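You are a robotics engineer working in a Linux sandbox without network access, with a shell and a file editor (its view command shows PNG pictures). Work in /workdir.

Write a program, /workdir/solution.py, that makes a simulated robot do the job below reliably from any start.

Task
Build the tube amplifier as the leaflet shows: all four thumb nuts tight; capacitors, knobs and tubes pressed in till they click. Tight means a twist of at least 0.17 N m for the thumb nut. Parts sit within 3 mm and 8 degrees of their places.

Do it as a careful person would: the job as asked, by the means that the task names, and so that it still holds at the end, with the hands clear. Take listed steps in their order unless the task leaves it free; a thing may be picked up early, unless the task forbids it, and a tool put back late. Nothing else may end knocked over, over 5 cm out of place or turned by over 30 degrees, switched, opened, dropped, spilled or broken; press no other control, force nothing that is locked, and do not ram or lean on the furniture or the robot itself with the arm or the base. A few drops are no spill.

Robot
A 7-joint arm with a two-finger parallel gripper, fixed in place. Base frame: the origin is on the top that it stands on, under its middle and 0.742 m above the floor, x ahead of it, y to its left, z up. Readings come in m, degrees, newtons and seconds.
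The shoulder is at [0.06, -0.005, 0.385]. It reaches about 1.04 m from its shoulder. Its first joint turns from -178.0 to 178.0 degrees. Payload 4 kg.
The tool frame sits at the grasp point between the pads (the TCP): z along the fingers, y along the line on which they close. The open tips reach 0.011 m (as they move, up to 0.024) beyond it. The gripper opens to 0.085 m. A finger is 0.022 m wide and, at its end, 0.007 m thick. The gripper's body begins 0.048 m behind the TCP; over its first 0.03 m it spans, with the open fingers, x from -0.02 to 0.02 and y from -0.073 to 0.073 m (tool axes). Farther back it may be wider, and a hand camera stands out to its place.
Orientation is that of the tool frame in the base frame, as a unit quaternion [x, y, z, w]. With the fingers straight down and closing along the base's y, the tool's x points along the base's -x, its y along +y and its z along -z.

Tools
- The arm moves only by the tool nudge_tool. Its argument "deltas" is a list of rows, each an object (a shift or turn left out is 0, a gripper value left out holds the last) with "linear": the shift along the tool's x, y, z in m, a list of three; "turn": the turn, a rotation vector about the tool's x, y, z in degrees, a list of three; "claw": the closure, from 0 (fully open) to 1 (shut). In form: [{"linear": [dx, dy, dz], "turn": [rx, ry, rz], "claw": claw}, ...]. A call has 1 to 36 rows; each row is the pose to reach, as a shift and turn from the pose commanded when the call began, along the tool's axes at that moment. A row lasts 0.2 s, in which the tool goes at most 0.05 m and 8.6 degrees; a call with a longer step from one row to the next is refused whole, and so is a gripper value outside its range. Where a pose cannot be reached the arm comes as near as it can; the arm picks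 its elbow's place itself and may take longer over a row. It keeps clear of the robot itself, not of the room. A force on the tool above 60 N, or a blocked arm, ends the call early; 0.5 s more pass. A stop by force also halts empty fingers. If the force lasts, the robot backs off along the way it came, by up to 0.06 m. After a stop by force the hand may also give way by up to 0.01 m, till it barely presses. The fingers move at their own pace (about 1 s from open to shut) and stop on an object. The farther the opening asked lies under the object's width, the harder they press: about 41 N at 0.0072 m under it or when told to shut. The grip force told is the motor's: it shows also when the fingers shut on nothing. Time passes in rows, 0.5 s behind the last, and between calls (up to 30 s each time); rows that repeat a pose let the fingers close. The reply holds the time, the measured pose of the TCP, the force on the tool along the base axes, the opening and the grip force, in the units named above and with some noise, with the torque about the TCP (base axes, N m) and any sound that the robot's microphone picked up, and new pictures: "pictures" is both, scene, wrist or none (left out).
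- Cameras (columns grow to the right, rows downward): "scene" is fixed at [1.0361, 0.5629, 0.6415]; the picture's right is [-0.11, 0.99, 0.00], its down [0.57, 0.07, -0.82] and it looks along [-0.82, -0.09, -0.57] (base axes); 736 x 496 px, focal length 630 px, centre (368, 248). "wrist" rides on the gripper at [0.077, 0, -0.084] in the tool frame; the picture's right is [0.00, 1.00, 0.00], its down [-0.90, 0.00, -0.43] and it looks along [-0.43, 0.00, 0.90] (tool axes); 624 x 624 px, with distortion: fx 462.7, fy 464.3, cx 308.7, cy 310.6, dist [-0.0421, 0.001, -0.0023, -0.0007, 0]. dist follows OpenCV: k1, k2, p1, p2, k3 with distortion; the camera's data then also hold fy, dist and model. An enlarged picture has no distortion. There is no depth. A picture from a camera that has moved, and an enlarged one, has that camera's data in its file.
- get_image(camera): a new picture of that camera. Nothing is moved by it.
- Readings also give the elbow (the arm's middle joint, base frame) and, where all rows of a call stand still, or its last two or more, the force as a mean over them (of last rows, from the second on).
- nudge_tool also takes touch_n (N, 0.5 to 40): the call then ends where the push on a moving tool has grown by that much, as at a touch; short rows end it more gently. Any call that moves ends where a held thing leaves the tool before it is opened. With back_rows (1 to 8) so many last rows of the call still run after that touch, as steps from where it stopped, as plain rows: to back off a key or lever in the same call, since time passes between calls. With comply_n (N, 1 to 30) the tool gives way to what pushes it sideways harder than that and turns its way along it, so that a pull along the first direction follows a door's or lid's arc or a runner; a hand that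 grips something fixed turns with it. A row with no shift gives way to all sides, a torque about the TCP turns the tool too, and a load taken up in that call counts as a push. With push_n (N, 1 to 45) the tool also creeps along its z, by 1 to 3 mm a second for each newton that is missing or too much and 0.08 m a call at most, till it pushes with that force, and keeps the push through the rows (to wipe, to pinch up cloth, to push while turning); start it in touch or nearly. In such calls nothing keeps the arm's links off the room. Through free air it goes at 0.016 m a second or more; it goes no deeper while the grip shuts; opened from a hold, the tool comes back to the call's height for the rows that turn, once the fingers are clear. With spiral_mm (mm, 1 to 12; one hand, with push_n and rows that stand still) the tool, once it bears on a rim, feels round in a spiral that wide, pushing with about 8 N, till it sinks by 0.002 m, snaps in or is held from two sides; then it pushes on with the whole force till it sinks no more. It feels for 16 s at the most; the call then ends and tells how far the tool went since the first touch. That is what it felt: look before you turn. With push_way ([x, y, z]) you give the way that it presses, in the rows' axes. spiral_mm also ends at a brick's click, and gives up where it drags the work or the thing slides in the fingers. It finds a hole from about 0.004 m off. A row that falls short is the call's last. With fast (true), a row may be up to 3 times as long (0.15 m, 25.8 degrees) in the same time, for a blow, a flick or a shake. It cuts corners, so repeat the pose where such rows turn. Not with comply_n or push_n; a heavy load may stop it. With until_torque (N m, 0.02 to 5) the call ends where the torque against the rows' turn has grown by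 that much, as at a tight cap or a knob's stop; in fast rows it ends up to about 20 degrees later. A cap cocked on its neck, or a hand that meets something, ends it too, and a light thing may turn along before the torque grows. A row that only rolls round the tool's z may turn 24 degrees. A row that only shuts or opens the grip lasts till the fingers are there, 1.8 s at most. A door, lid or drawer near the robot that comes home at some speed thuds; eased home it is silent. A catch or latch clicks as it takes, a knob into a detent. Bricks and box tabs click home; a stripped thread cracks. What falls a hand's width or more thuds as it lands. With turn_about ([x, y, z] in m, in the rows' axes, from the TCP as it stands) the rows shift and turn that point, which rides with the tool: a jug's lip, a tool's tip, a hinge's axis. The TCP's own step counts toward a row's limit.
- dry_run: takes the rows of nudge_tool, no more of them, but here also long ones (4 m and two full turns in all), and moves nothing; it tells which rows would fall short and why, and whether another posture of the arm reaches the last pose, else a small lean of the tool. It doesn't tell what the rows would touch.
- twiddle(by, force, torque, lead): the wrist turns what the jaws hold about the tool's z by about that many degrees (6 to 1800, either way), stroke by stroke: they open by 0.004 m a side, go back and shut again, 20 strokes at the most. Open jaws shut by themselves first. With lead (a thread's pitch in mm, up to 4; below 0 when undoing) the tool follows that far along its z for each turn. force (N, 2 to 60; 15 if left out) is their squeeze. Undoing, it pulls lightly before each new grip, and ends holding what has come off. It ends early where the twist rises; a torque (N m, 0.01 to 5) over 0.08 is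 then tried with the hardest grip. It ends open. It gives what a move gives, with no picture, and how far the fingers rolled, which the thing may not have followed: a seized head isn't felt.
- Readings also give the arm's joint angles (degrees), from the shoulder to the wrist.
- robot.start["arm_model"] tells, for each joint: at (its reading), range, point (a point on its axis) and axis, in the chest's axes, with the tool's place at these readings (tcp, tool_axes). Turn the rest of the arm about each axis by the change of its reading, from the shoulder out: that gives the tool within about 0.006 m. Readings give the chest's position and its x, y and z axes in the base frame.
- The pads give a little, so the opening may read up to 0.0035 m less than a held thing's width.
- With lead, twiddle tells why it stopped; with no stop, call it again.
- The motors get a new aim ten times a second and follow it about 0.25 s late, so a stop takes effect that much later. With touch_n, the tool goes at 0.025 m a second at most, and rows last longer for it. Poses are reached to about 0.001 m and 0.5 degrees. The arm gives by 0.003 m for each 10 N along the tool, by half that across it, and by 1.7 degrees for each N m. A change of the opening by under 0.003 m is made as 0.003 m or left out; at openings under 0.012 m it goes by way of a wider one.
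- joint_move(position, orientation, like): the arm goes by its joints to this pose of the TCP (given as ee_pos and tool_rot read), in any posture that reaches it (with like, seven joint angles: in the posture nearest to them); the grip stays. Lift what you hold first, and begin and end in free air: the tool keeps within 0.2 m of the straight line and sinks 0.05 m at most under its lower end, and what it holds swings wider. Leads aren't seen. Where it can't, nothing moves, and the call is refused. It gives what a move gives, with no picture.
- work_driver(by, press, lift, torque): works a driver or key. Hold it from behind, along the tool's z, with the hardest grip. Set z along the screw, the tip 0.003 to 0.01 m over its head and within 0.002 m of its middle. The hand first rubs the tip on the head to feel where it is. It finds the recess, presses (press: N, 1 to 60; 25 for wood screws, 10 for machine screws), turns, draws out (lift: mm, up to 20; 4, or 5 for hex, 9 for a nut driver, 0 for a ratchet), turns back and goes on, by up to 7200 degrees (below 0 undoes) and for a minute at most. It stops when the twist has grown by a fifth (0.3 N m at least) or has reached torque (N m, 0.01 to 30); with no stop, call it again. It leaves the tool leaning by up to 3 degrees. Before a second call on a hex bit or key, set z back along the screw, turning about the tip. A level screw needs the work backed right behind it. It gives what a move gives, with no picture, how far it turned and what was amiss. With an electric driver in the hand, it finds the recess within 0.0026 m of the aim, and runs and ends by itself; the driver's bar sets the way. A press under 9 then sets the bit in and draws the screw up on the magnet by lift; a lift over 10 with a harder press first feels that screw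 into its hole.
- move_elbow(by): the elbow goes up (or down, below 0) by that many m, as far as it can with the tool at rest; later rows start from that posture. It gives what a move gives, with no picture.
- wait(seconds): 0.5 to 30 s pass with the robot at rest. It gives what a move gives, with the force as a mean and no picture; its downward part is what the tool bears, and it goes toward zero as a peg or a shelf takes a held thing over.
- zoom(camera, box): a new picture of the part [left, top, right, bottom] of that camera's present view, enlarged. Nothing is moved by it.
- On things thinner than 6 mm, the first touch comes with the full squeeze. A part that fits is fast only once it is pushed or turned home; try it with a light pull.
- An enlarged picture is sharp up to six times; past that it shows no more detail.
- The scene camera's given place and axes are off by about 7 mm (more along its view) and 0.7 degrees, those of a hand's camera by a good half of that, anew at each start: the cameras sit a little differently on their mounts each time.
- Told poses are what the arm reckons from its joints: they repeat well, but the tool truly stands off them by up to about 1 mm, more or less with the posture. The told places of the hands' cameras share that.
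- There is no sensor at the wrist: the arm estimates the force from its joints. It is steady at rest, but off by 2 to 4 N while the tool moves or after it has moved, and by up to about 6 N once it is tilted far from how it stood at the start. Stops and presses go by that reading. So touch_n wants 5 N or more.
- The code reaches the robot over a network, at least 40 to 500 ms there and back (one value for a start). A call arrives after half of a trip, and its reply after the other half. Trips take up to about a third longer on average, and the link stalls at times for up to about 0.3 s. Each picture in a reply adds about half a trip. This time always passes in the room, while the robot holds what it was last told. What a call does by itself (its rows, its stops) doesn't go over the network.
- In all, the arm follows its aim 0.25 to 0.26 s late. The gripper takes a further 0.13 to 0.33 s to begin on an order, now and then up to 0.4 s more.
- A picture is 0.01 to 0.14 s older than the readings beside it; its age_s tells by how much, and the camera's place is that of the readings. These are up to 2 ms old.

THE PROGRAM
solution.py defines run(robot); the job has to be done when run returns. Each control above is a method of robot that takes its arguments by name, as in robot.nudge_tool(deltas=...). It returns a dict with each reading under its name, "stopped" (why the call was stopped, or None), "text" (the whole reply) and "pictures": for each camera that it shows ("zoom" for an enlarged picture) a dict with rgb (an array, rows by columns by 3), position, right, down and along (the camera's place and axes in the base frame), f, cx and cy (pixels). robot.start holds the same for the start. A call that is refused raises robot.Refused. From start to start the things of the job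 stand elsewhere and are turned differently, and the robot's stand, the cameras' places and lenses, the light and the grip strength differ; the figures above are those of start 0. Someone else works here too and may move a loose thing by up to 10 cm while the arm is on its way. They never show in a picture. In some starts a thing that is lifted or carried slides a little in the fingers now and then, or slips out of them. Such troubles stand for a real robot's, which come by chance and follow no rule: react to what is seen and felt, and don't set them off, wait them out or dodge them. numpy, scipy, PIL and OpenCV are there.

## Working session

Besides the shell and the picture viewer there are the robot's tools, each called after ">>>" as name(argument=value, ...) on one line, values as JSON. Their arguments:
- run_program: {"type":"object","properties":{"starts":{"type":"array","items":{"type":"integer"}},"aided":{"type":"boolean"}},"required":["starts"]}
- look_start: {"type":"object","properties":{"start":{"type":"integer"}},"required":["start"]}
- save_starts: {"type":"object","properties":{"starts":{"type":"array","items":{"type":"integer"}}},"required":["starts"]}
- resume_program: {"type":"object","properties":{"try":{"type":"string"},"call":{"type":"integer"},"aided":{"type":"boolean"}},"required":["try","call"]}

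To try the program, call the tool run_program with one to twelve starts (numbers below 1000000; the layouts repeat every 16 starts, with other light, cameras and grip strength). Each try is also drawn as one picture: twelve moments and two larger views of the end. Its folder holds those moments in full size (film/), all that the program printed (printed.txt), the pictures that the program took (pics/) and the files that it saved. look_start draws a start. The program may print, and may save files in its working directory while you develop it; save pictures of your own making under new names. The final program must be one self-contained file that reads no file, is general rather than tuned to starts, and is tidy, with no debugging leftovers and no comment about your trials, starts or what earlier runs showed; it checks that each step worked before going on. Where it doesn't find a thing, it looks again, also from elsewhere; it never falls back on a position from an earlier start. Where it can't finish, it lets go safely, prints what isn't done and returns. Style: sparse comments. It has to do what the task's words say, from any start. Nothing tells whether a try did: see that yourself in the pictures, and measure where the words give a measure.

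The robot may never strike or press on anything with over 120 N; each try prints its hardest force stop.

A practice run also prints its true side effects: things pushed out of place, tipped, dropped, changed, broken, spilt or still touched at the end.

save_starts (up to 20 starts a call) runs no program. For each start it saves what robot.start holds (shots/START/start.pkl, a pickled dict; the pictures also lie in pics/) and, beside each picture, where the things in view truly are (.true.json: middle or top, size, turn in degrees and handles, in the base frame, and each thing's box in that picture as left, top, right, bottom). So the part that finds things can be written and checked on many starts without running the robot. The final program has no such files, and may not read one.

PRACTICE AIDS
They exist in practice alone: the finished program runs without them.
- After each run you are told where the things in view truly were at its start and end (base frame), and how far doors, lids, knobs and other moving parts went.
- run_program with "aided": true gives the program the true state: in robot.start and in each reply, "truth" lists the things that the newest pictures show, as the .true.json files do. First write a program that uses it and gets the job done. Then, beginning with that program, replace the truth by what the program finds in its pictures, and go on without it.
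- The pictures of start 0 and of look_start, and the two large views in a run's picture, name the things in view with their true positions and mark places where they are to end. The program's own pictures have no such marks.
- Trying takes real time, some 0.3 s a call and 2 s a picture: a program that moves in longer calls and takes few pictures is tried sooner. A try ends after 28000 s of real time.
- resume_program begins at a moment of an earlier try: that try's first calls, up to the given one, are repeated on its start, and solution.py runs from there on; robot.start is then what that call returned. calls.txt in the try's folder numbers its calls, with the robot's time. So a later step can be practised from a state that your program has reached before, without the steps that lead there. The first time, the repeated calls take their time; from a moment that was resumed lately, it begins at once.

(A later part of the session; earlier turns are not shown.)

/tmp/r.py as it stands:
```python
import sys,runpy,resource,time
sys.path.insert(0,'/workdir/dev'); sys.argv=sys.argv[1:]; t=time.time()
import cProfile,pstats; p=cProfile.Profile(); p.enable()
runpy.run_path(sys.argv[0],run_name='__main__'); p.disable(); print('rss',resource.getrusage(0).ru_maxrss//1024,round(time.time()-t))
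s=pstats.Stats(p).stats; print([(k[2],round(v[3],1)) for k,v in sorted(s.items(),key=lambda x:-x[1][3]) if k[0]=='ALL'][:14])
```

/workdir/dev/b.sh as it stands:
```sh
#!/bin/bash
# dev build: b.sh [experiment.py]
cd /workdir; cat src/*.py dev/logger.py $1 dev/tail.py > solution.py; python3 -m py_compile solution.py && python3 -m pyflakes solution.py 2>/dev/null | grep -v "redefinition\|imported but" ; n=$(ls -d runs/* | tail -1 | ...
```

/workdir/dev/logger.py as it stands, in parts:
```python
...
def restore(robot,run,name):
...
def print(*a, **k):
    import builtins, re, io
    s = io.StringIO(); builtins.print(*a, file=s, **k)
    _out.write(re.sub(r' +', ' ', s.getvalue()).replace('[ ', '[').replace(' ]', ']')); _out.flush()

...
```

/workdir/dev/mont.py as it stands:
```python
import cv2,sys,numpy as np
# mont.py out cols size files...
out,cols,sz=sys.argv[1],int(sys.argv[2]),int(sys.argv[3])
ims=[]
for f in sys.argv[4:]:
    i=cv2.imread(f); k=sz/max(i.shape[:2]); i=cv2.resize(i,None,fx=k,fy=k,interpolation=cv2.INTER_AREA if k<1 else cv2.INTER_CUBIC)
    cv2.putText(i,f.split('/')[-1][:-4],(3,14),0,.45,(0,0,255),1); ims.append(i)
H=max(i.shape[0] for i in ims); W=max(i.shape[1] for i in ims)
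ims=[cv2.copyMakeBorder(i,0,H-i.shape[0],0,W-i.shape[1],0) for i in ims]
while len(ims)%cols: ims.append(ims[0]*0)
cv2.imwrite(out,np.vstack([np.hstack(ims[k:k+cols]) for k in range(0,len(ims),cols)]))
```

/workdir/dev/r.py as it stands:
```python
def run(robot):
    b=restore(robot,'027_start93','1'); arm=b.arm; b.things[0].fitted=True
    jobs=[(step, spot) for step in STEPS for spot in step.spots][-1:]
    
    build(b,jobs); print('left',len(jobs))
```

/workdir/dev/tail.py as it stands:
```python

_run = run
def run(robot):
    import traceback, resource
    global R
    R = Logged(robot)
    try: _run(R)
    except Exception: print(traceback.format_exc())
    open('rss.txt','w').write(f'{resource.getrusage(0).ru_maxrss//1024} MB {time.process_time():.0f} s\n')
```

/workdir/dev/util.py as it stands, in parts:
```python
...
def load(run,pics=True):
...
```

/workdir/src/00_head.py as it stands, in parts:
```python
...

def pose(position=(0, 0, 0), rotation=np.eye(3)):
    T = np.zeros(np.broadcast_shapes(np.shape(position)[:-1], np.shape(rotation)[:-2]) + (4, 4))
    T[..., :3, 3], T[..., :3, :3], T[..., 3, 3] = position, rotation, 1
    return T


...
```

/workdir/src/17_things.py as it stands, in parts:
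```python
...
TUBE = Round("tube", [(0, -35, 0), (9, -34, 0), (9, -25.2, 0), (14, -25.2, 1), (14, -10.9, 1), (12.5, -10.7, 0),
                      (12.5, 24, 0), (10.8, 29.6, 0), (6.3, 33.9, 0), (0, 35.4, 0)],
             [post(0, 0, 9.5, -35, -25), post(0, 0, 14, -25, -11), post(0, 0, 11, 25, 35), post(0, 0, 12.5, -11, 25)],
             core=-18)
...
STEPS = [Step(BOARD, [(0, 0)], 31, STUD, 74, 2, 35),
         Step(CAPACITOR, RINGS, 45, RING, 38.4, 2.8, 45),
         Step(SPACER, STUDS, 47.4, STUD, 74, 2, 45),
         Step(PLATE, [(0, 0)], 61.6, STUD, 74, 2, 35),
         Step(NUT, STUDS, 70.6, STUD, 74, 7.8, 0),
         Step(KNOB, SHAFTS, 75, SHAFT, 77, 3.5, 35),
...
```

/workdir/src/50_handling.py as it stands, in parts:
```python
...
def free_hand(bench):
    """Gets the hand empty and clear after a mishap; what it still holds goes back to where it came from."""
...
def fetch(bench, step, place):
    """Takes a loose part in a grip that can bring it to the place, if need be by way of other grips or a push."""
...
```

```bash
cd /workdir; export OMP_NUM_THREADS=1; cat src/33_spot.py src/45_survey.py; cat runs/043_start420013/printed.txt
```

```text
# ---------------------------------------------------------------- spotting parts

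SURE = {CAPACITOR: 0.5, NUT: 0.6, KNOB: 0.6, TUBE: 0.47, SPACER: 0.6}


def blobs(bench, views, shape, atop):
    """Where to look for a part: at its rack, then at the clearest patches of its colour, with atop on big parts too."""
    points = apply(bench.mat, grid(590, 375, 2) - 58 * Y)
    ground = bench.ground(points)
    points[..., 2] = ground + min(shape.half, 12)
    votes, count = np.zeros((2, *points.shape[:2]), np.float32)
    screens = STAND[:3] + placed(SCREENS, bench.mat) + [
        solid for thing in bench.things for solid in thing.solids if solid.half[0] < 50 or not atop]
    narrow, long = (2 * int(size) + 1 for size in (shape.radius / 4, 7 + shape.half / 2))
    hole = 7 if shape is CAPACITOR else 1
    for view in views:
        view = view.without(screens)
        pixels = view.project(points)
        looks = [bench.palette.likeness(like, view.soft(1)) for like in ((TUBE, PLATE) if shape is TUBE else (shape,))]
        vote = sample(np.max(looks, axis=0), pixels) * view.shows(pixels)
        if shape is SPACER:
            wooden = sample(bench.palette.likeness(TABLE, view.soft(1)), pixels)
            vote = np.minimum(vote, 1 - wooden * (np.abs(ground - bench.mat[2, 3]) > 1))
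        votes += cv2.morphologyEx(vote, cv2.MORPH_CLOSE, np.ones((hole, hole)))
        count += view.shows(pixels)
    share = np.minimum(votes / (count + 0.3), 1)
    share -= np.max([cv2.morphologyEx(share, cv2.MORPH_OPEN, np.ones(line)) for line in ((1, long), (long, 1))], axis=0)
    blobs.map = np.dstack([share, share, count == 0])  #D
    share = cv2.morphologyEx(share, cv2.MORPH_OPEN, np.ones((narrow, narrow)))
    strength = cv2.GaussianBlur(share, (0, 0), (shape.radius + shape.half) / 8)
    peaks = (strength == ndimage.maximum_filter(strength, 9)) & (strength > 0.06)
    found = list(points[peaks][np.argsort(-strength[peaks])])
    racks = {TUBE: [(x, y, 20) for x, y in HOLES], SPACER: [(x, y, 12) for x, y in PEGS]}
    return [apply(bench.mat, spot) for spot in racks.get(shape, [])] + found[:bench.missing(shape) + 10]


def perches(bench):
    """Points over the narrow tops of the big parts, where a part that fell does not stand out by its colour."""
    points = np.concatenate([apply(top.T, (grid(*top.half[:2] - 8, 15) + top.half[2] * Z).reshape(-1, 3))
                             for top in bench.tops() if top.half[0] < 50])
    return points[points[:, 2] > bench.ground(points) - 1] + 8 * Z


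def match_near(bench, views, shape, point, radius, without=()):
    others = [solid for solid in bench.obstacles(*without) if solid.distance(point) < 250]
    showing = [view for view in views if view.shows(view.project(point + grid(8, 8, 8))).all()
               and not hidden(point[None] + 8 * Z, view.eye, others)[0]]
    if not showing:
        return 0.0, None
    showing.sort(key=lambda view: norm(view.eye - point))
    levels = bench.levels(point, radius + shape.half + 10)
    if shape is TUBE and placed([HOLDER], bench.mat)[0].distance(point) < 40:
        levels = np.r_[levels, bench.mat[2, 3] + 2.7]
    hints = [thing.T for thing in without if abs(thing.T[2, 2]) < 0.98]
    return match_part(showing[:3], bench.palette, shape, point, radius, levels, others, hints)


def match_slab(bench, views, shape, point, half, without=(), tilted=False, hints=()):
    """The pose of a big part whose foot is about level with the point, and how well the views bear it out."""
    slab, screens = shape.solids[0], placed(SCREENS, bench.mat)
    top, size = (slab.T[2, 3] + slab.half[2]) * Z, 2 * slab.half[:2]
    masks = [bench.palette.likeness(shape, view.soft(1.5)) for view in views]
    others = [] if bench.unknown else bench.obstacles(*without)
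    spread = [8, 8, 12 * (bench.mount is None or tilted), 5 * tilted, 5 * tilted, 3]

    def refined(start):
        T, share = fit_pose(views, shape, start, spread, [7, 5, 3, 2, 1.5], others)
        face = apply(T, top + grid(*slab.half[:2] - 4, 6).reshape(-1, 3))
        coloured = [np.mean(sample(mask, view.project(face)) * view.shows(view.project(face))
                            * ~hidden(face, view.eye, others + placed(shape.solids, T)))
                    for view, mask in zip(views, masks)]
        match_slab.seen = max(coloured, default=0)  #D
        return T, share * min(3 * max(coloured, default=0), 1)

    fits = [(pose(point), 0.0), *map(refined, hints)]
    for _ in range(3):
        if not views or max(share for _, share in fits) > 0.72:
            break
        left = [view.without(screens) for view in views]
        T, _ = find_rectangle(left, masks, size, pose(point + top, bench.mat[:3, :3]), half,
                              placed([OVER_TABLE], bench.mat), 0.6 * tilted)
        T = (tilt_rectangle(left, masks, size, T) if tilted else T) @ pose(-top)
        fits += [refined(T @ turned(angle * Z)) for angle in (0, 180)[:1 if shape is PLINTH else 2]]
        screens += placed([slab], T)
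    return max(fits, key=lambda fit: fit[1])


def close_views(bench, point, half, sides, without=(), distance=250):
    """Enlarged views of a point, from those of the sides that the camera gets to."""
    views, sides = [], list(sides)
    while sides:
        eye = (bench.arm.pose @ LENS)[:3, 3]
        side = sides.pop(int(np.argmin(angle_between(np.array(sides), eye - point))))
        with contextlib.suppress(Trouble):
            views.append(bench.look(point, distance, side, half, without))
    return views


def flanks(bench, point):
    across = np.cross(Z, unit((point - bench.arm.shoulder) * [1, 1, 0]))
    return [Z + 0.45 * across, Z - 0.45 * across]


def taken(bench, T):
    return any(solid.distance(T[:3, 3]) < 3 for thing in bench.things for solid in thing.solids)


def add_parts(bench, views, shape, atop=False):
    """Adds the parts of this kind that the views show to the known things; doubtful ones get a close look."""
    radius, sure, doubtful = 12 - shape.core, SURE[shape], []
    spots = [(point, 0.45) for point in blobs(bench, views, shape, atop)]
    if atop:
        spots += [(point, 0.45) for point in perches(bench)] + [(point, 0.8) for point in apply(bench.mat, GROOVE)]
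    for point, least in spots:
        if bench.missing(shape):
            score, T = match_near(bench, views, shape, point, radius)
            if score > sure and not taken(bench, T):
                print('S', shape.name, round(score, 2), where(bench, T))  #D
                bench.things.append(Thing(shape, T))
            elif score > least * sure:
                doubtful.append((score, T))
    for score, T in sorted(doubtful, key=lambda one: -one[0]):
        if bench.missing(shape) and not taken(bench, T):
            print('S?', shape.name, round(score, 2), end=' ')  #D
            close = close_views(bench, T[:3, 3], 60, flanks(bench, T[:3, 3]))
            score, T = match_near(bench, close, shape, apply(T, shape.core * Z), radius)
            if score > 0.7 * sure and not taken(bench, T):
                bench.things.append(Thing(shape, T))
            print(round(score, 2), T is not None and where(bench, T))  #D


# ---------------------------------------------------------------- surveying

def find_mat(bench):
    views = [View(bench.robot.start["pictures"]["scene"], np.eye(4))]
    for bearing in (45, 20, 65, 0):
        spot = bench.arm.shoulder * [1, 1, 0] + rot(bearing * Z) @ X * 520
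        for _ in range(3):
            views.append(bench.look(spot, 640))
            T, share = find_rectangle(views, map(blue_sheet, views), (840, 320), pose([300, 300, 4]), 900)
            if share < 0.4:
                break
            if norm(T[:3, 3] - spot) < 50 and share > 0.75:
                bench.mat = T if T[:3, 1] @ (T[:3, 3] - bench.arm.shoulder) > 0 else T @ turned(180 * Z)
                bench.palette = Palette(views[1:], bench.mat)
                return
            spot = T[:3, 3]
    raise Trouble("the mat is not to be seen")


def fit_mount(views, T, mount, reaches, fingers):
    """Refines the camera's mount and the board's pose together; with the open fingers in view, the lens too."""
    def changed(x):
        lens = np.eye(3) + np.array([[x[12], 0, x[13]], [0, x[12], x[14]], [0, 0, 0]]) / 100
        return nudged(mount, x[6:]) @ pose(rotation=lens)

    points, tangents = pad_edges(OPEN)
    sights = []
    for view in views:
        view.remount(mount)
        sights.append((view, *seen_outline(view, BOARD, T),
                       lambda x, told=view.told: inverse(told @ changed(x)) @ nudged(T, x)))
        if fingers:
            sights.append((view, points, tangents, lambda x: inverse(LENS @ changed(x))))
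    x, share = fit_edges(sights, [9, 9, 0 if fingers else 9, 0, 0, 3, 9, 9, 9, 1, 1, 1] + [0.3 * fingers] * 3, reaches)
    for view in views:
        view.remount(changed(x))
    return nudged(T, x), changed(x), share


def match_fingers(views, mount, distance=280):
    """Of the mounts that see the same at that distance, the one that lays the pads' edges best on the pictures."""
    shifts = np.array(list(itertools.product(*[np.arange(-4, 4.1, 0.4)] * 2, np.arange(-6, 6.1, 0.6))))
    zooms = np.eye(3) - shifts[:, 2, None, None] / distance * np.diag(Z)
    mounts = mount @ pose(shifts, rot(np.degrees(np.cross(shifts, Z) / distance)) @ zooms)
    back, sides = inverse(LENS @ mounts), []
    for point, tangent in zip(*pad_edges(OPEN)):
        start, end = (views[0].pixels(back[:, :3] @ np.r_[p, 1]) for p in (point, point + tangent))
        across = unit(end - start)[:, ::-1] * [1, -1]
        sides.append(np.float32([start + across, start - across]))
    scores = sum(np.sqrt(norm(np.subtract(*sample(view.soft(1), pair)))) for view in views for pair in sides)
    return mounts[scores.argmax()]


def refine_mount(views, T, mount):
    T, mount, _ = fit_mount(views, T, match_fingers(views, mount), [1.5, 1, 0.7], True)
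    return fit_mount(views, T, mount, [0.7, 0.5], True)


def calibrate(bench, turn):
    """Finds how the hand's camera truly sits, from views of the board; returns the board's pose and the views."""
    for spot in ((-230, 40), (0, 0), (250, 0), (-100, -220), (200, -220)):
        views = [bench.look(apply(bench.mat, [*spot, 0]), 420)]
        T, share = match_slab(bench, views, BOARD, bench.mat[:3, 3], 600)
        if share > 0.7:
            break
    seen = [T[:3, 3]]
    for lean, side, distance in ((0, 0, 240), (28, -110, 300), (25, -10, 270), (20, 60, 300), (25, 180, 260)):
        views.append(bench.look(T[:3, 3], distance, bench.mat[:3, :3] @ rot((side + turn) * Z) @ rot(lean * Y) @ Z))
        T, share = match_slab(bench, views[-1:], BOARD, T[:3, 3], 240)
        if share < 0.7:
            raise Trouble("the board is not to be seen")
        seen.append(T[:3, 3])
    slopes = np.concatenate([np.c_[np.eye(3), -view.told[:3, :3]] for view in views])
    x = np.linalg.lstsq(slopes, np.concatenate(seen), rcond=None)[0]
    T, mount = pose(x[:3], T[:3, :3]), pose(x[3:])
    for reaches in ([5, 4, 3], [2, 1.5, 1]):
        T, mount, share = fit_mount(views, T, mount, reaches, False)
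    if share < 0.7:
        raise Trouble("the views of the board do not agree")
    bench.mount = mount
    return T, views


def feel_height(bench):
    """Touches a free spot with the finger tips; returns how much higher it is than it looked."""
    arm, spot = bench.arm, free_spots(bench, 1)[0]
    tool = pose(spot + tip_reach(0) * Z, rot(heading(arm.shoulder - spot) * Z) @ DOWN)
    bench.travel(shifted(tool, 35 * Z), 0)
    touched = (arm.follow(arm.line(arm.aim, shifted(tool, 7 * Z), 5), touch_n=8)
               or arm.follow(arm.line(arm.aim, shifted(tool, -10 * Z), 0.7), touch_n=6))
    rise = arm.pose[2, 3] - tool[2, 3]
    print('touch', round(rise, 1))  #D
    arm.follow(arm.line(arm.aim, shifted(tool, 45 * Z), 15))
    if not touched or abs(rise) > 7:
        raise Trouble("the bench is not where it looked to be")
    return rise


def overview(bench):
    views = []
    for x, y in ((-270, 40), (-200, -200), (30, -250), (300, -250), (380, -30), (340, 200), (90, 110), (-90, 110),
                 (60, -80)):
        with contextlib.suppress(Trouble):
            views.append(bench.look(apply(bench.mat, [x, y, 0]), 400))
    return views


def find_things(bench, views):
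    bench.mat, _ = find_rectangle(views, map(blue_sheet, views), (840, 320), bench.mat, 520)
    bench.mat, _ = fit_pose(views, MAT, bench.mat, [9, 9, 0, 0, 0, 2], [14, 10, 6, 4, 2])
    bench.palette = Palette(views, bench.mat)
    for shape in (PLINTH, BOARD, PLATE):
        T, share = match_slab(bench, views, shape, bench.mat[:3, 3], 580)
        print('S', shape.name, round(share, 2), where(bench, T))  #D
        if share < 0.4:
            raise Trouble(f"the {shape.name} is not to be seen")
        bench.things.append(Thing(shape, T))
    for shape in COUNTS:
        add_parts(bench, views, shape)
    bench.unknown = []


def survey(bench, attempt):
    """Finds the mat, the camera's mount, the height of the bench and all things on it."""
    bench.forget()
    bench.arm.leave_mast()
    find_mat(bench)
    board, board_views = calibrate(bench, 25 * attempt)
    bench.mat[2, 3] = board[2, 3]
    views = overview(bench)
    for reaches in ([6, 4, 3], [2, 1.5, 1]):
        board, bench.mount, _ = fit_mount(board_views + views, board, bench.mount, reaches, False)
    board, bench.mount, _ = refine_mount(board_views + views, board, bench.mount)
    bench.mat[2, 3] = board[2, 3]
    find_things(bench, views)
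    rise = feel_height(bench) * Z
    _, bench.mount, share = refine_mount(board_views + views, shifted(board, rise), bench.mount @ pose(-rise))
    print('mount', bench.mount[:3, 3], share)  #D
    bench.mat = shifted(bench.mat, rise)
    for thing in bench.things:
        thing.T, _ = fit_pose(views, thing.shape, shifted(thing.T, rise), [2, 2, 0, 0, 0, 1], [3, 2],
                              bench.obstacles(thing))


capacitor: the capacitor is not where it was
tube: the hand does not get at the tube
tube: the hand does not get at the tube
tube: the hand does not get at the tube
tube: the hand does not get at the tube
tube: the hand does not get at the tube
tube: the hand does not get at the tube
tube: the hand does not get at the tube
tube: the hand does not get at the tube
Not done: tube
```

```bash
cd /workdir; export OMP_NUM_THREADS=1; cat > dev/ph.py <<'E'
import json,glob,sys,cv2,numpy as np
a=np.radians(13); P=np.array([0.410,0.427,0.003])+np.array([[np.cos(a),-np.sin(a),0],[np.sin(a),np.cos(a),0],[0,0,1]])@np.array([-.438,-.0936,.015])
ims=[]
for f in sorted(glob.glob('runs/051_start420013/pics/*.json'))[:24]:
    p=json.load(open(f)); d=P-p['position']; z=d@p['along']
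    u,v=p['f']*(d@p['right'])/z+p['cx'],p['f']*(d@p['down'])/z+p['cy']
    im=cv2.imread(f[:-4]+'png')
    if z>0 and 0<u<im.shape[1] and 0<v<im.shape[0]:
        cv2.circle(im,(int(u),int(v)),50,(0,0,255),1); cv2.putText(im,f[-13:],(3,14),0,.5,(0,0,255),1); ims.append(cv2.resize(im,(420,420)))
print(len(ims),P)
cv2.imwrite('dev/m0.png',np.hstack(ims[:4]))
E
python3 dev/ph.py
```

```text
9 [0.00428133 0.2372704  0.018     ]
```

View /workdir/dev/m0.png

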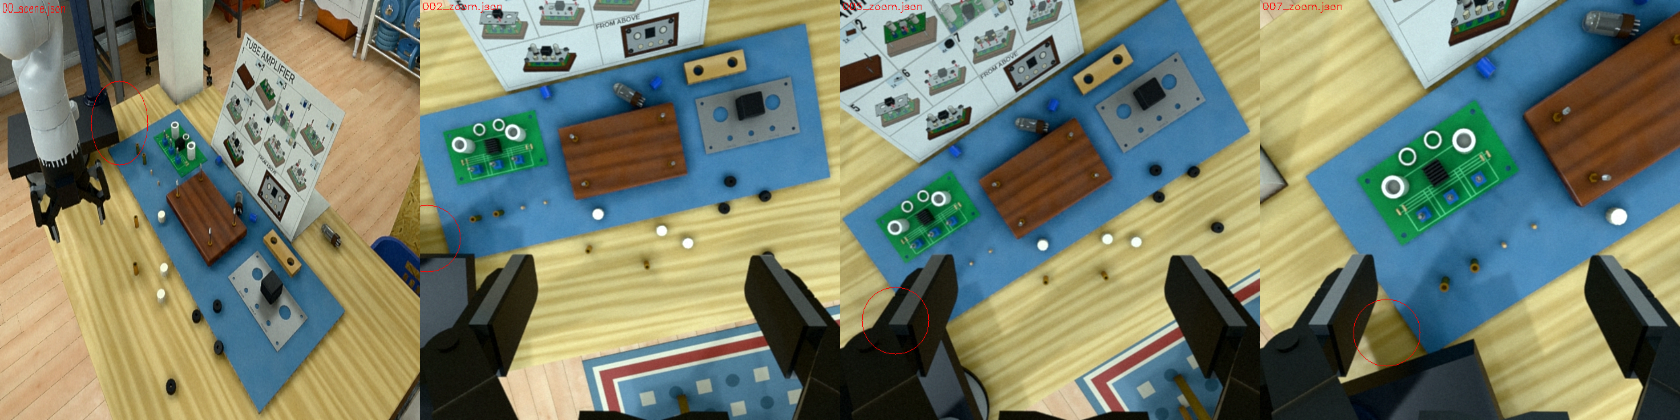

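```bash
cd /workdir; p=runs/043_start420013/pics; python3 dev/mont.py dev/m0.png 8 170 $(ls $p/*.png | tail -64 | head -48); cat src/27_parts.py
```

```text
class Patch:
    """A square of a view round a point, with its edges' directions as doubled angles."""

    def __init__(self, view, point, half, density):
        self.view, self.half = view, half
        self.pitch, self.middle = view.scale(point) / density, view.project(point)
        pixels = self.middle + self.pitch * grid(half, half, 1)[..., :2]
        self.rgb = sample(view.soft(max(round(self.pitch) / 2, 0.7)), pixels)
        logs = np.log(self.rgb + 12)
        field = np.sum((cv2.Scharr(logs, -1, 1, 0) + 1j * cv2.Scharr(logs, -1, 0, 1)) ** 2, axis=-1) / 32 ** 2
        field /= np.abs(field) + 0.5 * ndimage.maximum_filter(np.abs(field), 5) + 0.025 ** 2
        self.field = (1.5 * field * ndimage.minimum_filter(view.shows(pixels), 3)).astype(np.complex64)

    def cells(self, points):
        return (self.view.project(points) - self.middle) / self.pitch + self.half

    def trace(self, T, points, tangents):
        """The cells of an outline, and the factors that make matching edges count as 1."""
        start, end = self.cells(apply(T, points)), self.cells(apply(T, points + 0.1 * tangents))
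        return start, (-(unit(end - start) @ [1, -1j]) ** 2).astype(np.complex64)


def likely_axes(shape):
    tilts, step = ((0, 62, 77, 92, 107), 7) if shape is TUBE else ((0, 17, 30, 42, 58, 74, 90), 12)
    return np.array([rot(side * Z) @ rot(tilt * Y) @ Z for tilt in tilts
                     for side in np.linspace(0, 360, int(360 / step * np.sin(np.radians(tilt))) + 1, endpoint=False)])


def guess_poses(views, palette, shape, point, radius, levels):
    """Poses on one of the levels, with the part's core near the point, each after how well it suits the views."""
    density = 0.75 if shape is TUBE else 1.0
    axes = likely_axes(shape)
    spots = grid(radius, radius, 1 / density).reshape(-1, 3)
    spots = spots[norm(spots) <= radius] + point * [1, 1, 0] + np.multiply.outer(levels, Z)[:, None]
    offsets = shape.depth(axes)[:, None] * Z - shape.core * axes * [1, 1, 0]
    scores = np.zeros((len(axes), *spots.shape[:2]))
    margin = int(1.2 * density * np.hypot(shape.radius, shape.half - shape.core)) + 2
    half = int(density * (radius + 20))
    for view in views:
        patch = Patch(view, point, half + margin, density)
        windows = np.lib.stride_tricks.sliding_window_view(patch.field, (2 * half + 1,) * 2)
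        colour = cv2.GaussianBlur(palette.likeness(shape, patch.rgb), (0, 0), 3)[margin:-margin, margin:-margin]
        for score, axis, offset in zip(scores, axes, offsets):
            T = pose(spots.mean((0, 1)) + offset, rot(swing(Z, axis)))
            cells, factors = patch.trace(T, *shape.outline(apply(inverse(T), view.eye), 2 / density))
            cells = cells - patch.cells(apply(T, shape.core * Z))
            column, row = np.clip(cells + margin + 0.5, 0, 2 * margin).astype(int).T
            match = np.tensordot(factors, windows[row, column], 1).real / len(cells) + 0.2 * colour
            score += sample(match, patch.cells(spots + offset + shape.core * axis) - margin, border=cv2.BORDER_CONSTANT)
    scores = scores.reshape(len(axes), -1)
    return zip(scores.max(1), pose(spots.reshape(-1, 3)[scores.argmax(1)] + offsets, rot(swing(Z, axes))))


def agreement(views, palette, shape, T, others=()):
    """How well edges and colour bear out a part at T, from 0 to about 1."""
    edges, colours, whole = [], [], 0
    for view in views:
        whole += len(shape.outline(apply(inverse(T), view.eye))[0])
        patch = Patch(view, T[:3, 3], int(4 * max(shape.half, shape.radius)), min(view.scale(T[:3, 3]), 2))
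        cells, factors = patch.trace(T, *seen_outline(view, shape, T, others))
        edges += list((factors * (sample(np.dstack([patch.field.real, patch.field.imag]), cells) @ [1, 1j])).real)
        inside = np.concatenate([rim(0, 0, 0.8 * shape.radius, shape.core + z)[0] for z in (-3, 3)])
        colours.append(palette.likeness(shape, sample(patch.rgb, patch.cells(apply(T, inside)))).mean())
    coloured = min(0.3 + (4 if shape is TUBE else 2) * np.mean(colours), 1)
    return coloured * np.sum(edges) / max(len(edges) + 10, 0.75 * whole)


def match_part(views, palette, shape, point, radius, levels, others, hints):
    """The best pose of a part near the point or one of the hints, after how well it agrees with the views."""
    guesses = [guess for tier in np.unique((levels - levels.min()) // 14) for guess in
               guess_poses(views, palette, shape, point, radius, levels[(levels - levels.min()) // 14 == tier])]
    starts, found = [], []
    for _, T in sorted(guesses, key=lambda guess: -guess[0])[:30]:
        slants = [angle_between(T[:3, 2], start[:3, 2]) for start in starts]
        if len(starts) < 4 and all(20 < slant < (181 if shape is TUBE else 160) for slant in slants) or T[2, 2] == 1:
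            starts.append(T)
    for T in starts + hints:
        upright = T[2, 2] > 0.999
        for reaches in ([2, 1.5], [1, 0.8]):
            T, _ = fit_pose(views, shape, T, [2, 2, 1, *[0 if upright else 5] * 3], reaches, others)
        found.append((agreement(views, palette, shape, T, others) + 0.03 * upright, T))
    return max(found, key=lambda one: one[0])
```

View /workdir/dev/m0.png

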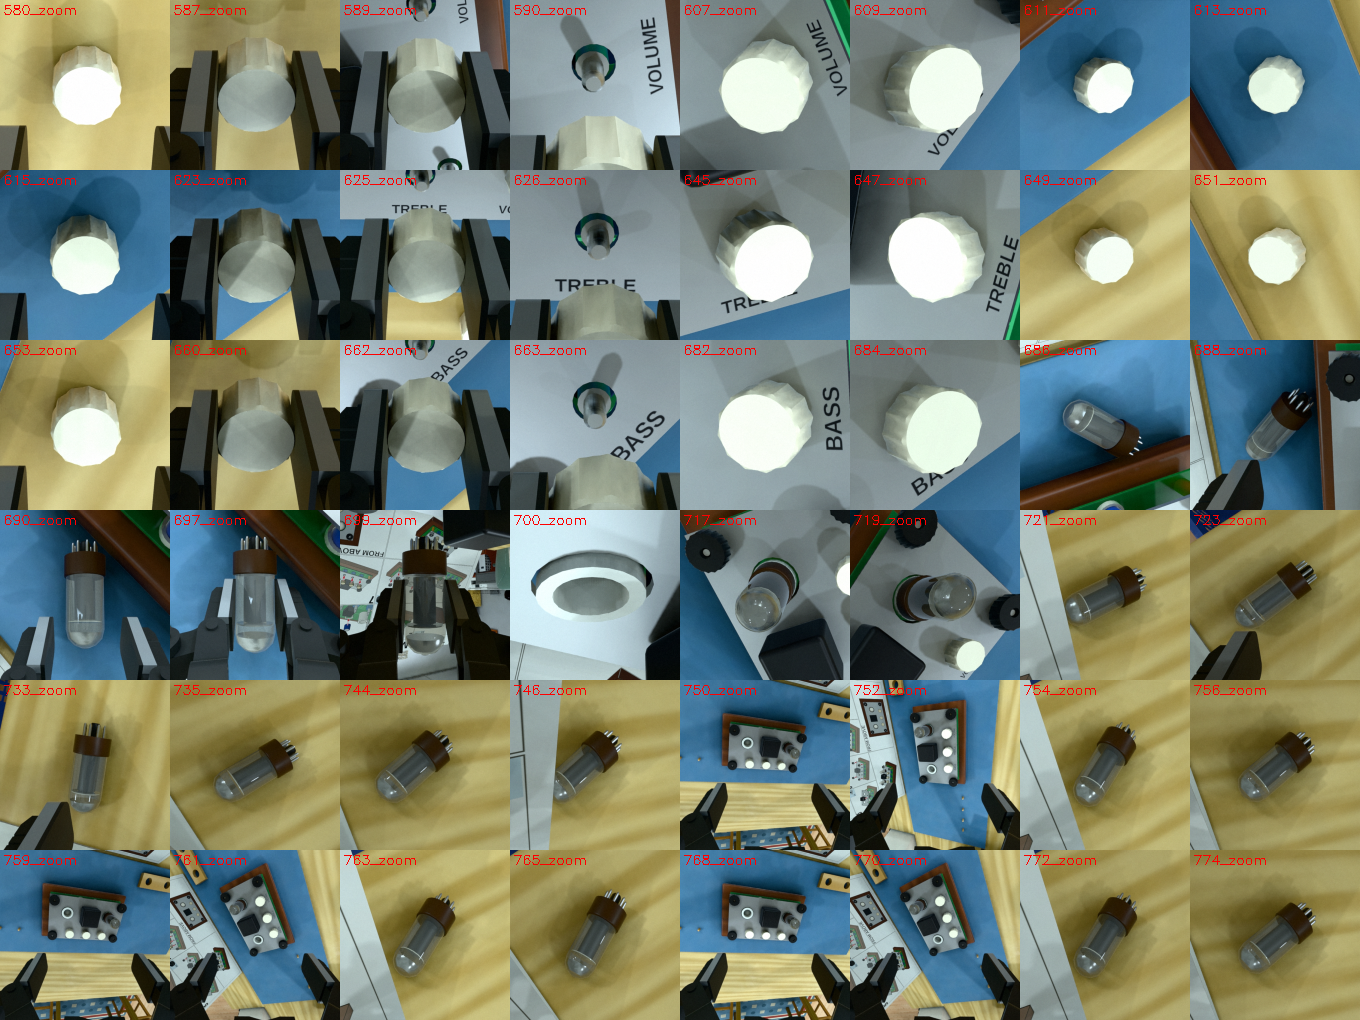

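```bash
cd /workdir; cat dev/res.sh; cat dev/logger.py | head -70
```

```text
#!/bin/bash
# res.sh RUN LABEL NJOBS_LEFT [python statements]
cat > /workdir/dev/r.py <<EOF
def run(robot):
    b=restore(robot,'$1','$2'); arm=b.arm; b.things[0].fitted=True
    jobs=[(step, spot) for step in STEPS for spot in step.spots][-$3:]
    $4
    build(b,jobs); print('left',len(jobs))
EOF
/workdir/dev/b.sh dev/r.py

import pickle, time
np.set_printoptions(precision=2, suppress=True, linewidth=170)
class Logged:
    def __init__(s, robot):
        s._r = robot; s.start = robot.start; s.Refused = robot.Refused; s.n = 0
        s.f = open('log.pkl', 'wb'); s.put('start', {}, robot.start)
    def put(s, name, kw, r):
        r = dict(r)
        if r.get('pictures'):
            r['pictures'] = {k: {**v, 'rgb': cv2.imencode('.png', v['rgb'])[1]} for k, v in r['pictures'].items()}
        pickle.dump((s.n, name, kw, r), s.f); s.f.flush()
    def note(s, name, **kw):
        pickle.dump((s.n, 'note:' + name, kw, {}), s.f); s.f.flush()
    def __getattr__(s, name):
        fn = getattr(s._r, name)
        def call(**kw):
            s.n += 1
            r = fn(**kw); s.put(name, kw, r); s.last = r; return r
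        return call
def true_frame(robot):
    d = robot.start['truth']
    b=[t for t in d if 'board' in t['name']][0]; p=[t for t in d if 'plate' in t['name']][0]
    v=np.subtract(p['centre'],b['centre']); a=np.degrees(np.arctan2(v[1],v[0])-np.arctan2(-55,530))
    R=rot(a*Z)
    return pose(1000*np.r_[b['centre'][:2],b['foot_top_z'][0]]-R@[-260,60,0],R)
def where(b,T):
    P=inverse(b.mat)@T
    return f"{P[:3,3].round(1)} t{angle_between(P[:3,2],Z):.0f} h{heading(P[:3,2] if abs(P[2,2])<.99 else P[:3,0]):.1f}"
def off(b,shape,T):
    d=[t for t in R.last.get('truth') or [] if shape.name.split()[-1] in t['name']]
    if not d: return ''
    P=[1000*np.array(t['centre'] if shape in COUNTS else [*t['centre'][:2],t['foot_top_z'][0]]) for t in d]
    k=np.argmin(norm(P-T[:3,3])); e=T[:3,3]-P[k]
    return f"ERR{e.round(1)}"+('' if shape in COUNTS else f" {(heading(T[:3,0])-d[k]['yaw']+90)%180-90:.1f}") if norm(e)<25 else 'ERR?'
def save(b,name):
    R.note('state',label=name,start={k:v for k,v in b.robot.start.items() if k!='pictures'}|{'pictures':{'wrist':{**b.robot.start['pictures']['wrist'],'rgb':np.zeros((624,624,0),np.uint8)}}},mount=b.mount,mat=b.mat,pal=vars(b.palette),aim=b.arm.aim,grip=b.grip,
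           held=b.things.index(b.held) if b.held else None,things=[{**vars(t),'shape':t.shape.name} for t in b.things])
    print('STATE',name,'call',R.n)
def restore(robot,run,name):
    import glob
    f=open(glob.glob(f'/workdir/runs/{run}')[0]+'/log.pkl','rb')
    while True:
        e=pickle.load(f)
        if e[1]=='note:state' and e[2]['label']==name: break
    s=e[2]; now=robot.start; robot.start=s['start']; b=Bench(robot); b.unknown=[]; R.n=e[0]
    b.arm.read(now if 'ee_pos' in now else robot.wait(seconds=.5)); b.arm.aim=s['aim']
    b.mount,b.mat,b.grip=s['mount'],s['mat'],s['grip']; b.palette=Palette.__new__(Palette); vars(b.palette).update(s['pal'])
    S={x.name:x for x in (PLINTH,BOARD,PLATE,*COUNTS)}
    for t in s['things']:
        b.things.append(Thing(S[t['shape']],t['T'])); vars(b.things[-1]).update({**t,'shape':S[t['shape']]})
    if s['held'] is not None: b.held=b.things[s['held']]
    return b

_out = open('out.txt', 'w')
def print(*a, **k):
    import builtins, re, io
    s = io.StringIO(); builtins.print(*a, file=s, **k)
    _out.write(re.sub(r' +', ' ', s.getvalue()).replace('[ ', '[').replace(' ]', ']')); _out.flush()

def brief(arm,goal):
    t=arm.reply['text'].split('\n'); t=[l[:400] for l in t if not l.startswith(('time','ee_pos','tool_rot','ft_','finger','joint','elbow','chest','mean f'))]
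    print('   >',(arm.pose-goal)[:3,3].round(1),'F',arm.force,'T',arm.reply['ft_torque'],round(arm.gap,1),'|'.join(t).replace('; the commanded pose now lies on the row\'s line, as far along as the tool got','').replace('the force on the tool changed by as much as was asked','touch'))
def tr(b,name,p):
    b.picture(p,30); d=[t for t in R.last['truth'] if name in t['name']]; print('   truth',[((1000*np.array(t['centre'])-p).round(1),t['tilt'],t['yaw']) for t in sorted(d,key=lambda t:norm(1000*np.array(t['centre'])-p))[:1]]); R.note('after')
```

```bash
cd /workdir; cat > dev/r.py <<'E'
def run(robot):
    b=restore(robot,'051_start420013','1'); arm=b.arm; b.things[0].fitted=True
    for t in b.things:
        if t.shape is TUBE: t.fitted=not t.fitted
    for k in range(2):
        try:
            fetch(b,STEPS[-1],b.things[0].T@pose([-55,16,92])); print('GOT IT'); return
        except Trouble as t:
            print('TROUBLE',t); free_hand(b)
E
dev/b.sh dev/r.py
```

```text
(no output)
```

>>> resume_program(try="051_start420013", call=39, aided=true)

```text
start 420013: the program ran to its end; ended at 809 s after 229 calls; force stops 0; side effects: va tube1 is still touched; picture: runs/052_start420013/film.png
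truly, at the start (base frame, m): amplifier plinth middle [0.412, 0.417, 0.039], turned 13.0 degrees; circuit board middle [0.143, 0.427, 0.025], turned 13.0 degrees; cover plate middle [0.672, 0.493, 0.021], turned 13.0 degrees; brass spacer middle [0.101, 0.278, 0.016], turned 13.0 degrees; brass spacer middle [0.149, 0.29, 0.016], turned 13.0 degrees; brass spacer middle [0.338, 0.21, 0.007], turned 68.0 degrees; brass spacer middle [0.464, 0.175, 0.007], turned -60.0 degrees; capacitor middle [0.478, 0.557, 0.011], turned 41.0 degrees; capacitor middle [0.254, 0.538, 0.011], turned -69.0 degrees; thumb nut middle [0.631, 0.299, -0.001], turned -152.0 degrees; thumb nut middle [0.639, 0.357, 0.008], turned 147.0 degrees; thumb nut middle [0.731, 0.192, -0.001], turned 6.0 degrees; thumb nut middle [0.715, 0.326, 0.005], turned -59.0 degrees; amplifier tube middle [0.423, 0.533, 0.016], turned 151.0 degrees; amplifier tube middle [0.616, 0.758, 0.007], turned 101.0 degrees; control knob middle [0.552, 0.224, 0.002], turned -130.0 degrees
truly, at the end (base frame, m): amplifier plinth middle [0.412, 0.417, 0.039], turned 13.0 degrees; circuit board middle [0.143, 0.427, 0.025], turned 13.0 degrees; cover plate middle [0.672, 0.493, 0.021], turned 13.0 degrees; brass spacer middle [0.101, 0.278, 0.016], turned 13.0 degrees; brass spacer middle [0.149, 0.29, 0.016], turned 13.0 degrees; brass spacer middle [0.338, 0.21, 0.007], turned 68.0 degrees; capacitor middle [0.479, 0.556, 0.011], turned -45.0 degrees; capacitor middle [0.253, 0.537, 0.011], turned -153.0 degrees; thumb nut middle [0.631, 0.299, -0.001], turned -152.0 degrees; thumb nut middle [0.639, 0.357, 0.008], turned 147.0 degrees; thumb nut middle [0.731, 0.192, -0.001], turned 6.0 degrees; thumb nut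 middle [0.715, 0.326, 0.005], turned -59.0 degrees; amplifier tube middle [0.422, 0.531, 0.016], turned -131.0 degrees; amplifier tube middle [0.659, 0.221, 0.023], turned 111.0 degrees; control knob middle [0.359, 0.288, 0.011], turned 96.0 degrees; control knob middle [0.495, 0.252, 0.002], turned 46.0 degrees
```

```bash
cd /workdir; cp bak/final_v2.py solution.py; cut -c1-190 runs/052_*/out.txt | head -90
```

```text
inspect tube 0.22 [-432.9 -82. 34.3] t0 h-13.1 STATE noway46 call 46
look there is no free way
STATE noway46 call 46
look there is no free way
STATE noway46 call 46
look there is no free way
STATE seek46 call 46
S? tube 0.35 0.17 [-96.3 -56.1 37.] t0 h-13.1
STATE noway52 call 52
look there is no free way
STATE seek54 call 54
S? tube 0.34 0.16 [-87.8 -59.9 36.9] t92 h-19.4
STATE seek76 call 76
S tube 0.48 [275.3 275.8 4.] t92 h179.6
inspect tube 0.5 [276.1 276.4 2.5] t94 h178.8 up 1 ERR[0.6 0.8 -2.3]
 strokes 29 151 47 [(13, 85, -22, 40, -91), (14, 85, -22, 40, -61), (19, 85, -22, 40, -76)]
 lag [0.3 -1.7 -2.9] PUSH tube 85 False [3.4 4.2 4.6 4.9 4.4 3.1] [5.1 -22.8 3.1] [8.2 -39.2 0.] 91
inspect tube 0.42 [274.6 261.6 3.9] t92 h175.6 up 1 ERR[-0.5 0.1 -1.]
 strokes 36 133 49 [(13, 85, -22, 40, -64), (13, 85, -22, 40, -79), (15, 0, 10, 40, -79)]
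 lag [0. 0.4 0.1] PUSH tube 85 False [-0.1 -0.5 -0.1 0.2 0.4 -0. -0. -0.3 -0.1 0.1] [25. -30.6 0.1] [25. -31.2 0.] 111
inspect tube 0.46 [277.5 249.6 4.] t91 h136.2 up 1 ERR[0. 0. -0.8]
 strokes 32 141 57 [(7, 85, -22, 40, -119), (8, 0, -22, 40, -119), (8, 0, -22, 40, -89)]
 lag [0.4 -0.2 0.2] PUSH tube 85 False [0.7 0.6 0.4 0.3 0.5 0.3 0.5 0.5 0.6 0.6] [-11.6 -38.1 0.6] [-10.9 -38.5 0.] 131
inspect tube 0.42 [259.7 218.4 3.2] t93 h127.4 up 1 ERR[0.8 -0.3 -1.6]
 strokes 30 141 50 [(4, 0, -22, 40, 7), (4, 0, -22, 40, 22), (5, 0, -22, 40, 37)]
 lag [-0.2 0.1 0.1] PUSH tube 0 False [-0.2 0.7 -0.6 0.1 0. -0.1 0. -0.1 0.4 -0.7 -0.1] [36.5 14.8 -0.1] [37.5 14. 0.] 152
inspect tube 0.47 [266.3 231.2 3.] t93 h161.0 up 1 ERR[0.3 0.6 -1.8]
 strokes 37 128 54 [(6, 0, 10, 40, -94), (7, 0, -22, 40, 41), (9, 0, -22, 30, 71)]
 lag [-0.6 -1. -2.3] PUSH tube 0 False [-0.6 -0.7 -2.3 -0.9 0.9 -0.2 -0.5 -0.6 0.5 -0.2] [5.4 -39.1 -0.2] [6.3 -39.5 0.] 172
inspect tube 0.23 [298.4 183.4 8.5] t78 h-11.0 STATE seek181 call 181
S? tube 0.44 0.47 [260.9 189.5 3.9] t92 h172.4
inspect tube 0.46 [261.2 189.6 3.2] t93 h172.1 up 1 ERR[-0.3 -0.1 -1.6]
 strokes 36 123 46 [(-5, 0, -10, 40, 52), (-4, 85, -10, 40, 52), (-3, 0, -22, 40, 67)]
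 lag [-0.2 -0.2 0.3] PUSH tube 0 False [-0.7 -0.1 -1. -0. -0.6 -1.9 -0.3 -0.5 -0.6 -1.9 -0.5] [17. 36.1 -0.5] [16.8 36.3 0.] 205
inspect tube 0.53 [267.1 218.1 3.1] t93 h-171.6 up 1 ERR[0. -0. -1.7]
 strokes 32 128 43 [(7, 0, 10, 40, -67), (7, 0, 0, 40, -67), (8, 85, 10, 40, -67)]
 lag [-0.6 0.3 -0.] PUSH tube 0 False [0.5 -0.2 0.5 -0. 0.6 0.1 0.5 0.3 0.5 0.8] [24.9 -32. 0.8] [23.8 -32.2 0.] 225
inspect tube 0.22 [273.7 184.1 5.] t92 h-165.3 STATE seek234 call 234
S tube 0.48 [275.1 177.6 3.] t93 h-174.9
inspect tube 0.51 [274.9 178.3 3.9] t91 h-174.4 up 1 ERR[-0.4 0. -1.]
 take 45 6.4 0.76 [-0.14 -0.09]  lag [-0.2 0.4 -0.3] gap 24.8 32.5 [-1.9 0.9 1.3]
 grip 0.66 [-0.2 0.2 -4.1] [-0.4 -5.5 0.4] ERR[-5.2 -15.6 1.9]
 grip 0.55 [0. -0.1 -0.1] [-0.5 -2.8 0.4] ERR[-14.8 -6. 0.9]
 lag [0.2 0.6 0.3]  put [0.06 -0.6 2.16] [180. -260. 4.6] t92 h-172.9
inspect tube 0.49 [195.6 -257.6 4.1] t93 h-172.3 up 1 ERR[-0.2 -0.6 -0.7]
 take 35 4.3 0.71 [0.3 0.23]  lag [-0.2 0. -0.3] gap 24.8 35.5 [-1.5 0.5 2.5]
 grip 0.75 [-0.3 0. 0.6] [-0. -1.8 0.] ERR[0.4 -0.6 -0.8]
GOT IT
```

```bash
cd /workdir; python3 dev/final.py && cp solution.py bak/final_v3.py && rm -rf bak/src_ctx8 && cp -r src bak/src_ctx8; diff bak/final_v2.py solution.py; grep -n "open(\|pickle\|truth\|#D\|R\.n" solution.py
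```

```text
unused top ['run']
unused local guess_poses {'score'}
unused def run
unused attrs set()
1971 lines
1348c1348,1349
<         rolls = abs(axis[2]) < 0.4 and abs(axis @ way) < 0.3
---
>         # A drag toward the nearer end would lever a lying part up.
>         rolls = abs(axis[2]) < 0.4 and abs(axis @ way) < 0.3 and along * (axis @ way) < 1
1705,1706c1706,1707
<     """Pushes or rolls a part along with a finger tip."""
<     arm = bench.arm
---
>     """Pushes or rolls a part along with a finger tip, which lifts off if it rides over the part's crest."""
>     arm, rises = bench.arm, []
1712c1713,1718
<     arm.follow(arm.line(arm.aim, shifted(arm.aim, shift), 2), touch_n=14)
---
>     idle = arm.force
>     for stop in arm.line(arm.aim, shifted(arm.aim, shift), 4):
>         blocked = arm.follow(arm.line(arm.aim, stop, 2), touch_n=14) or (idle - arm.force) @ unit(shift) > 12
>         rises.append((arm.pose - tool)[2, 3])
>         if blocked or max(rises) > max(2.5, rises[-1] + 1):
>             break
```

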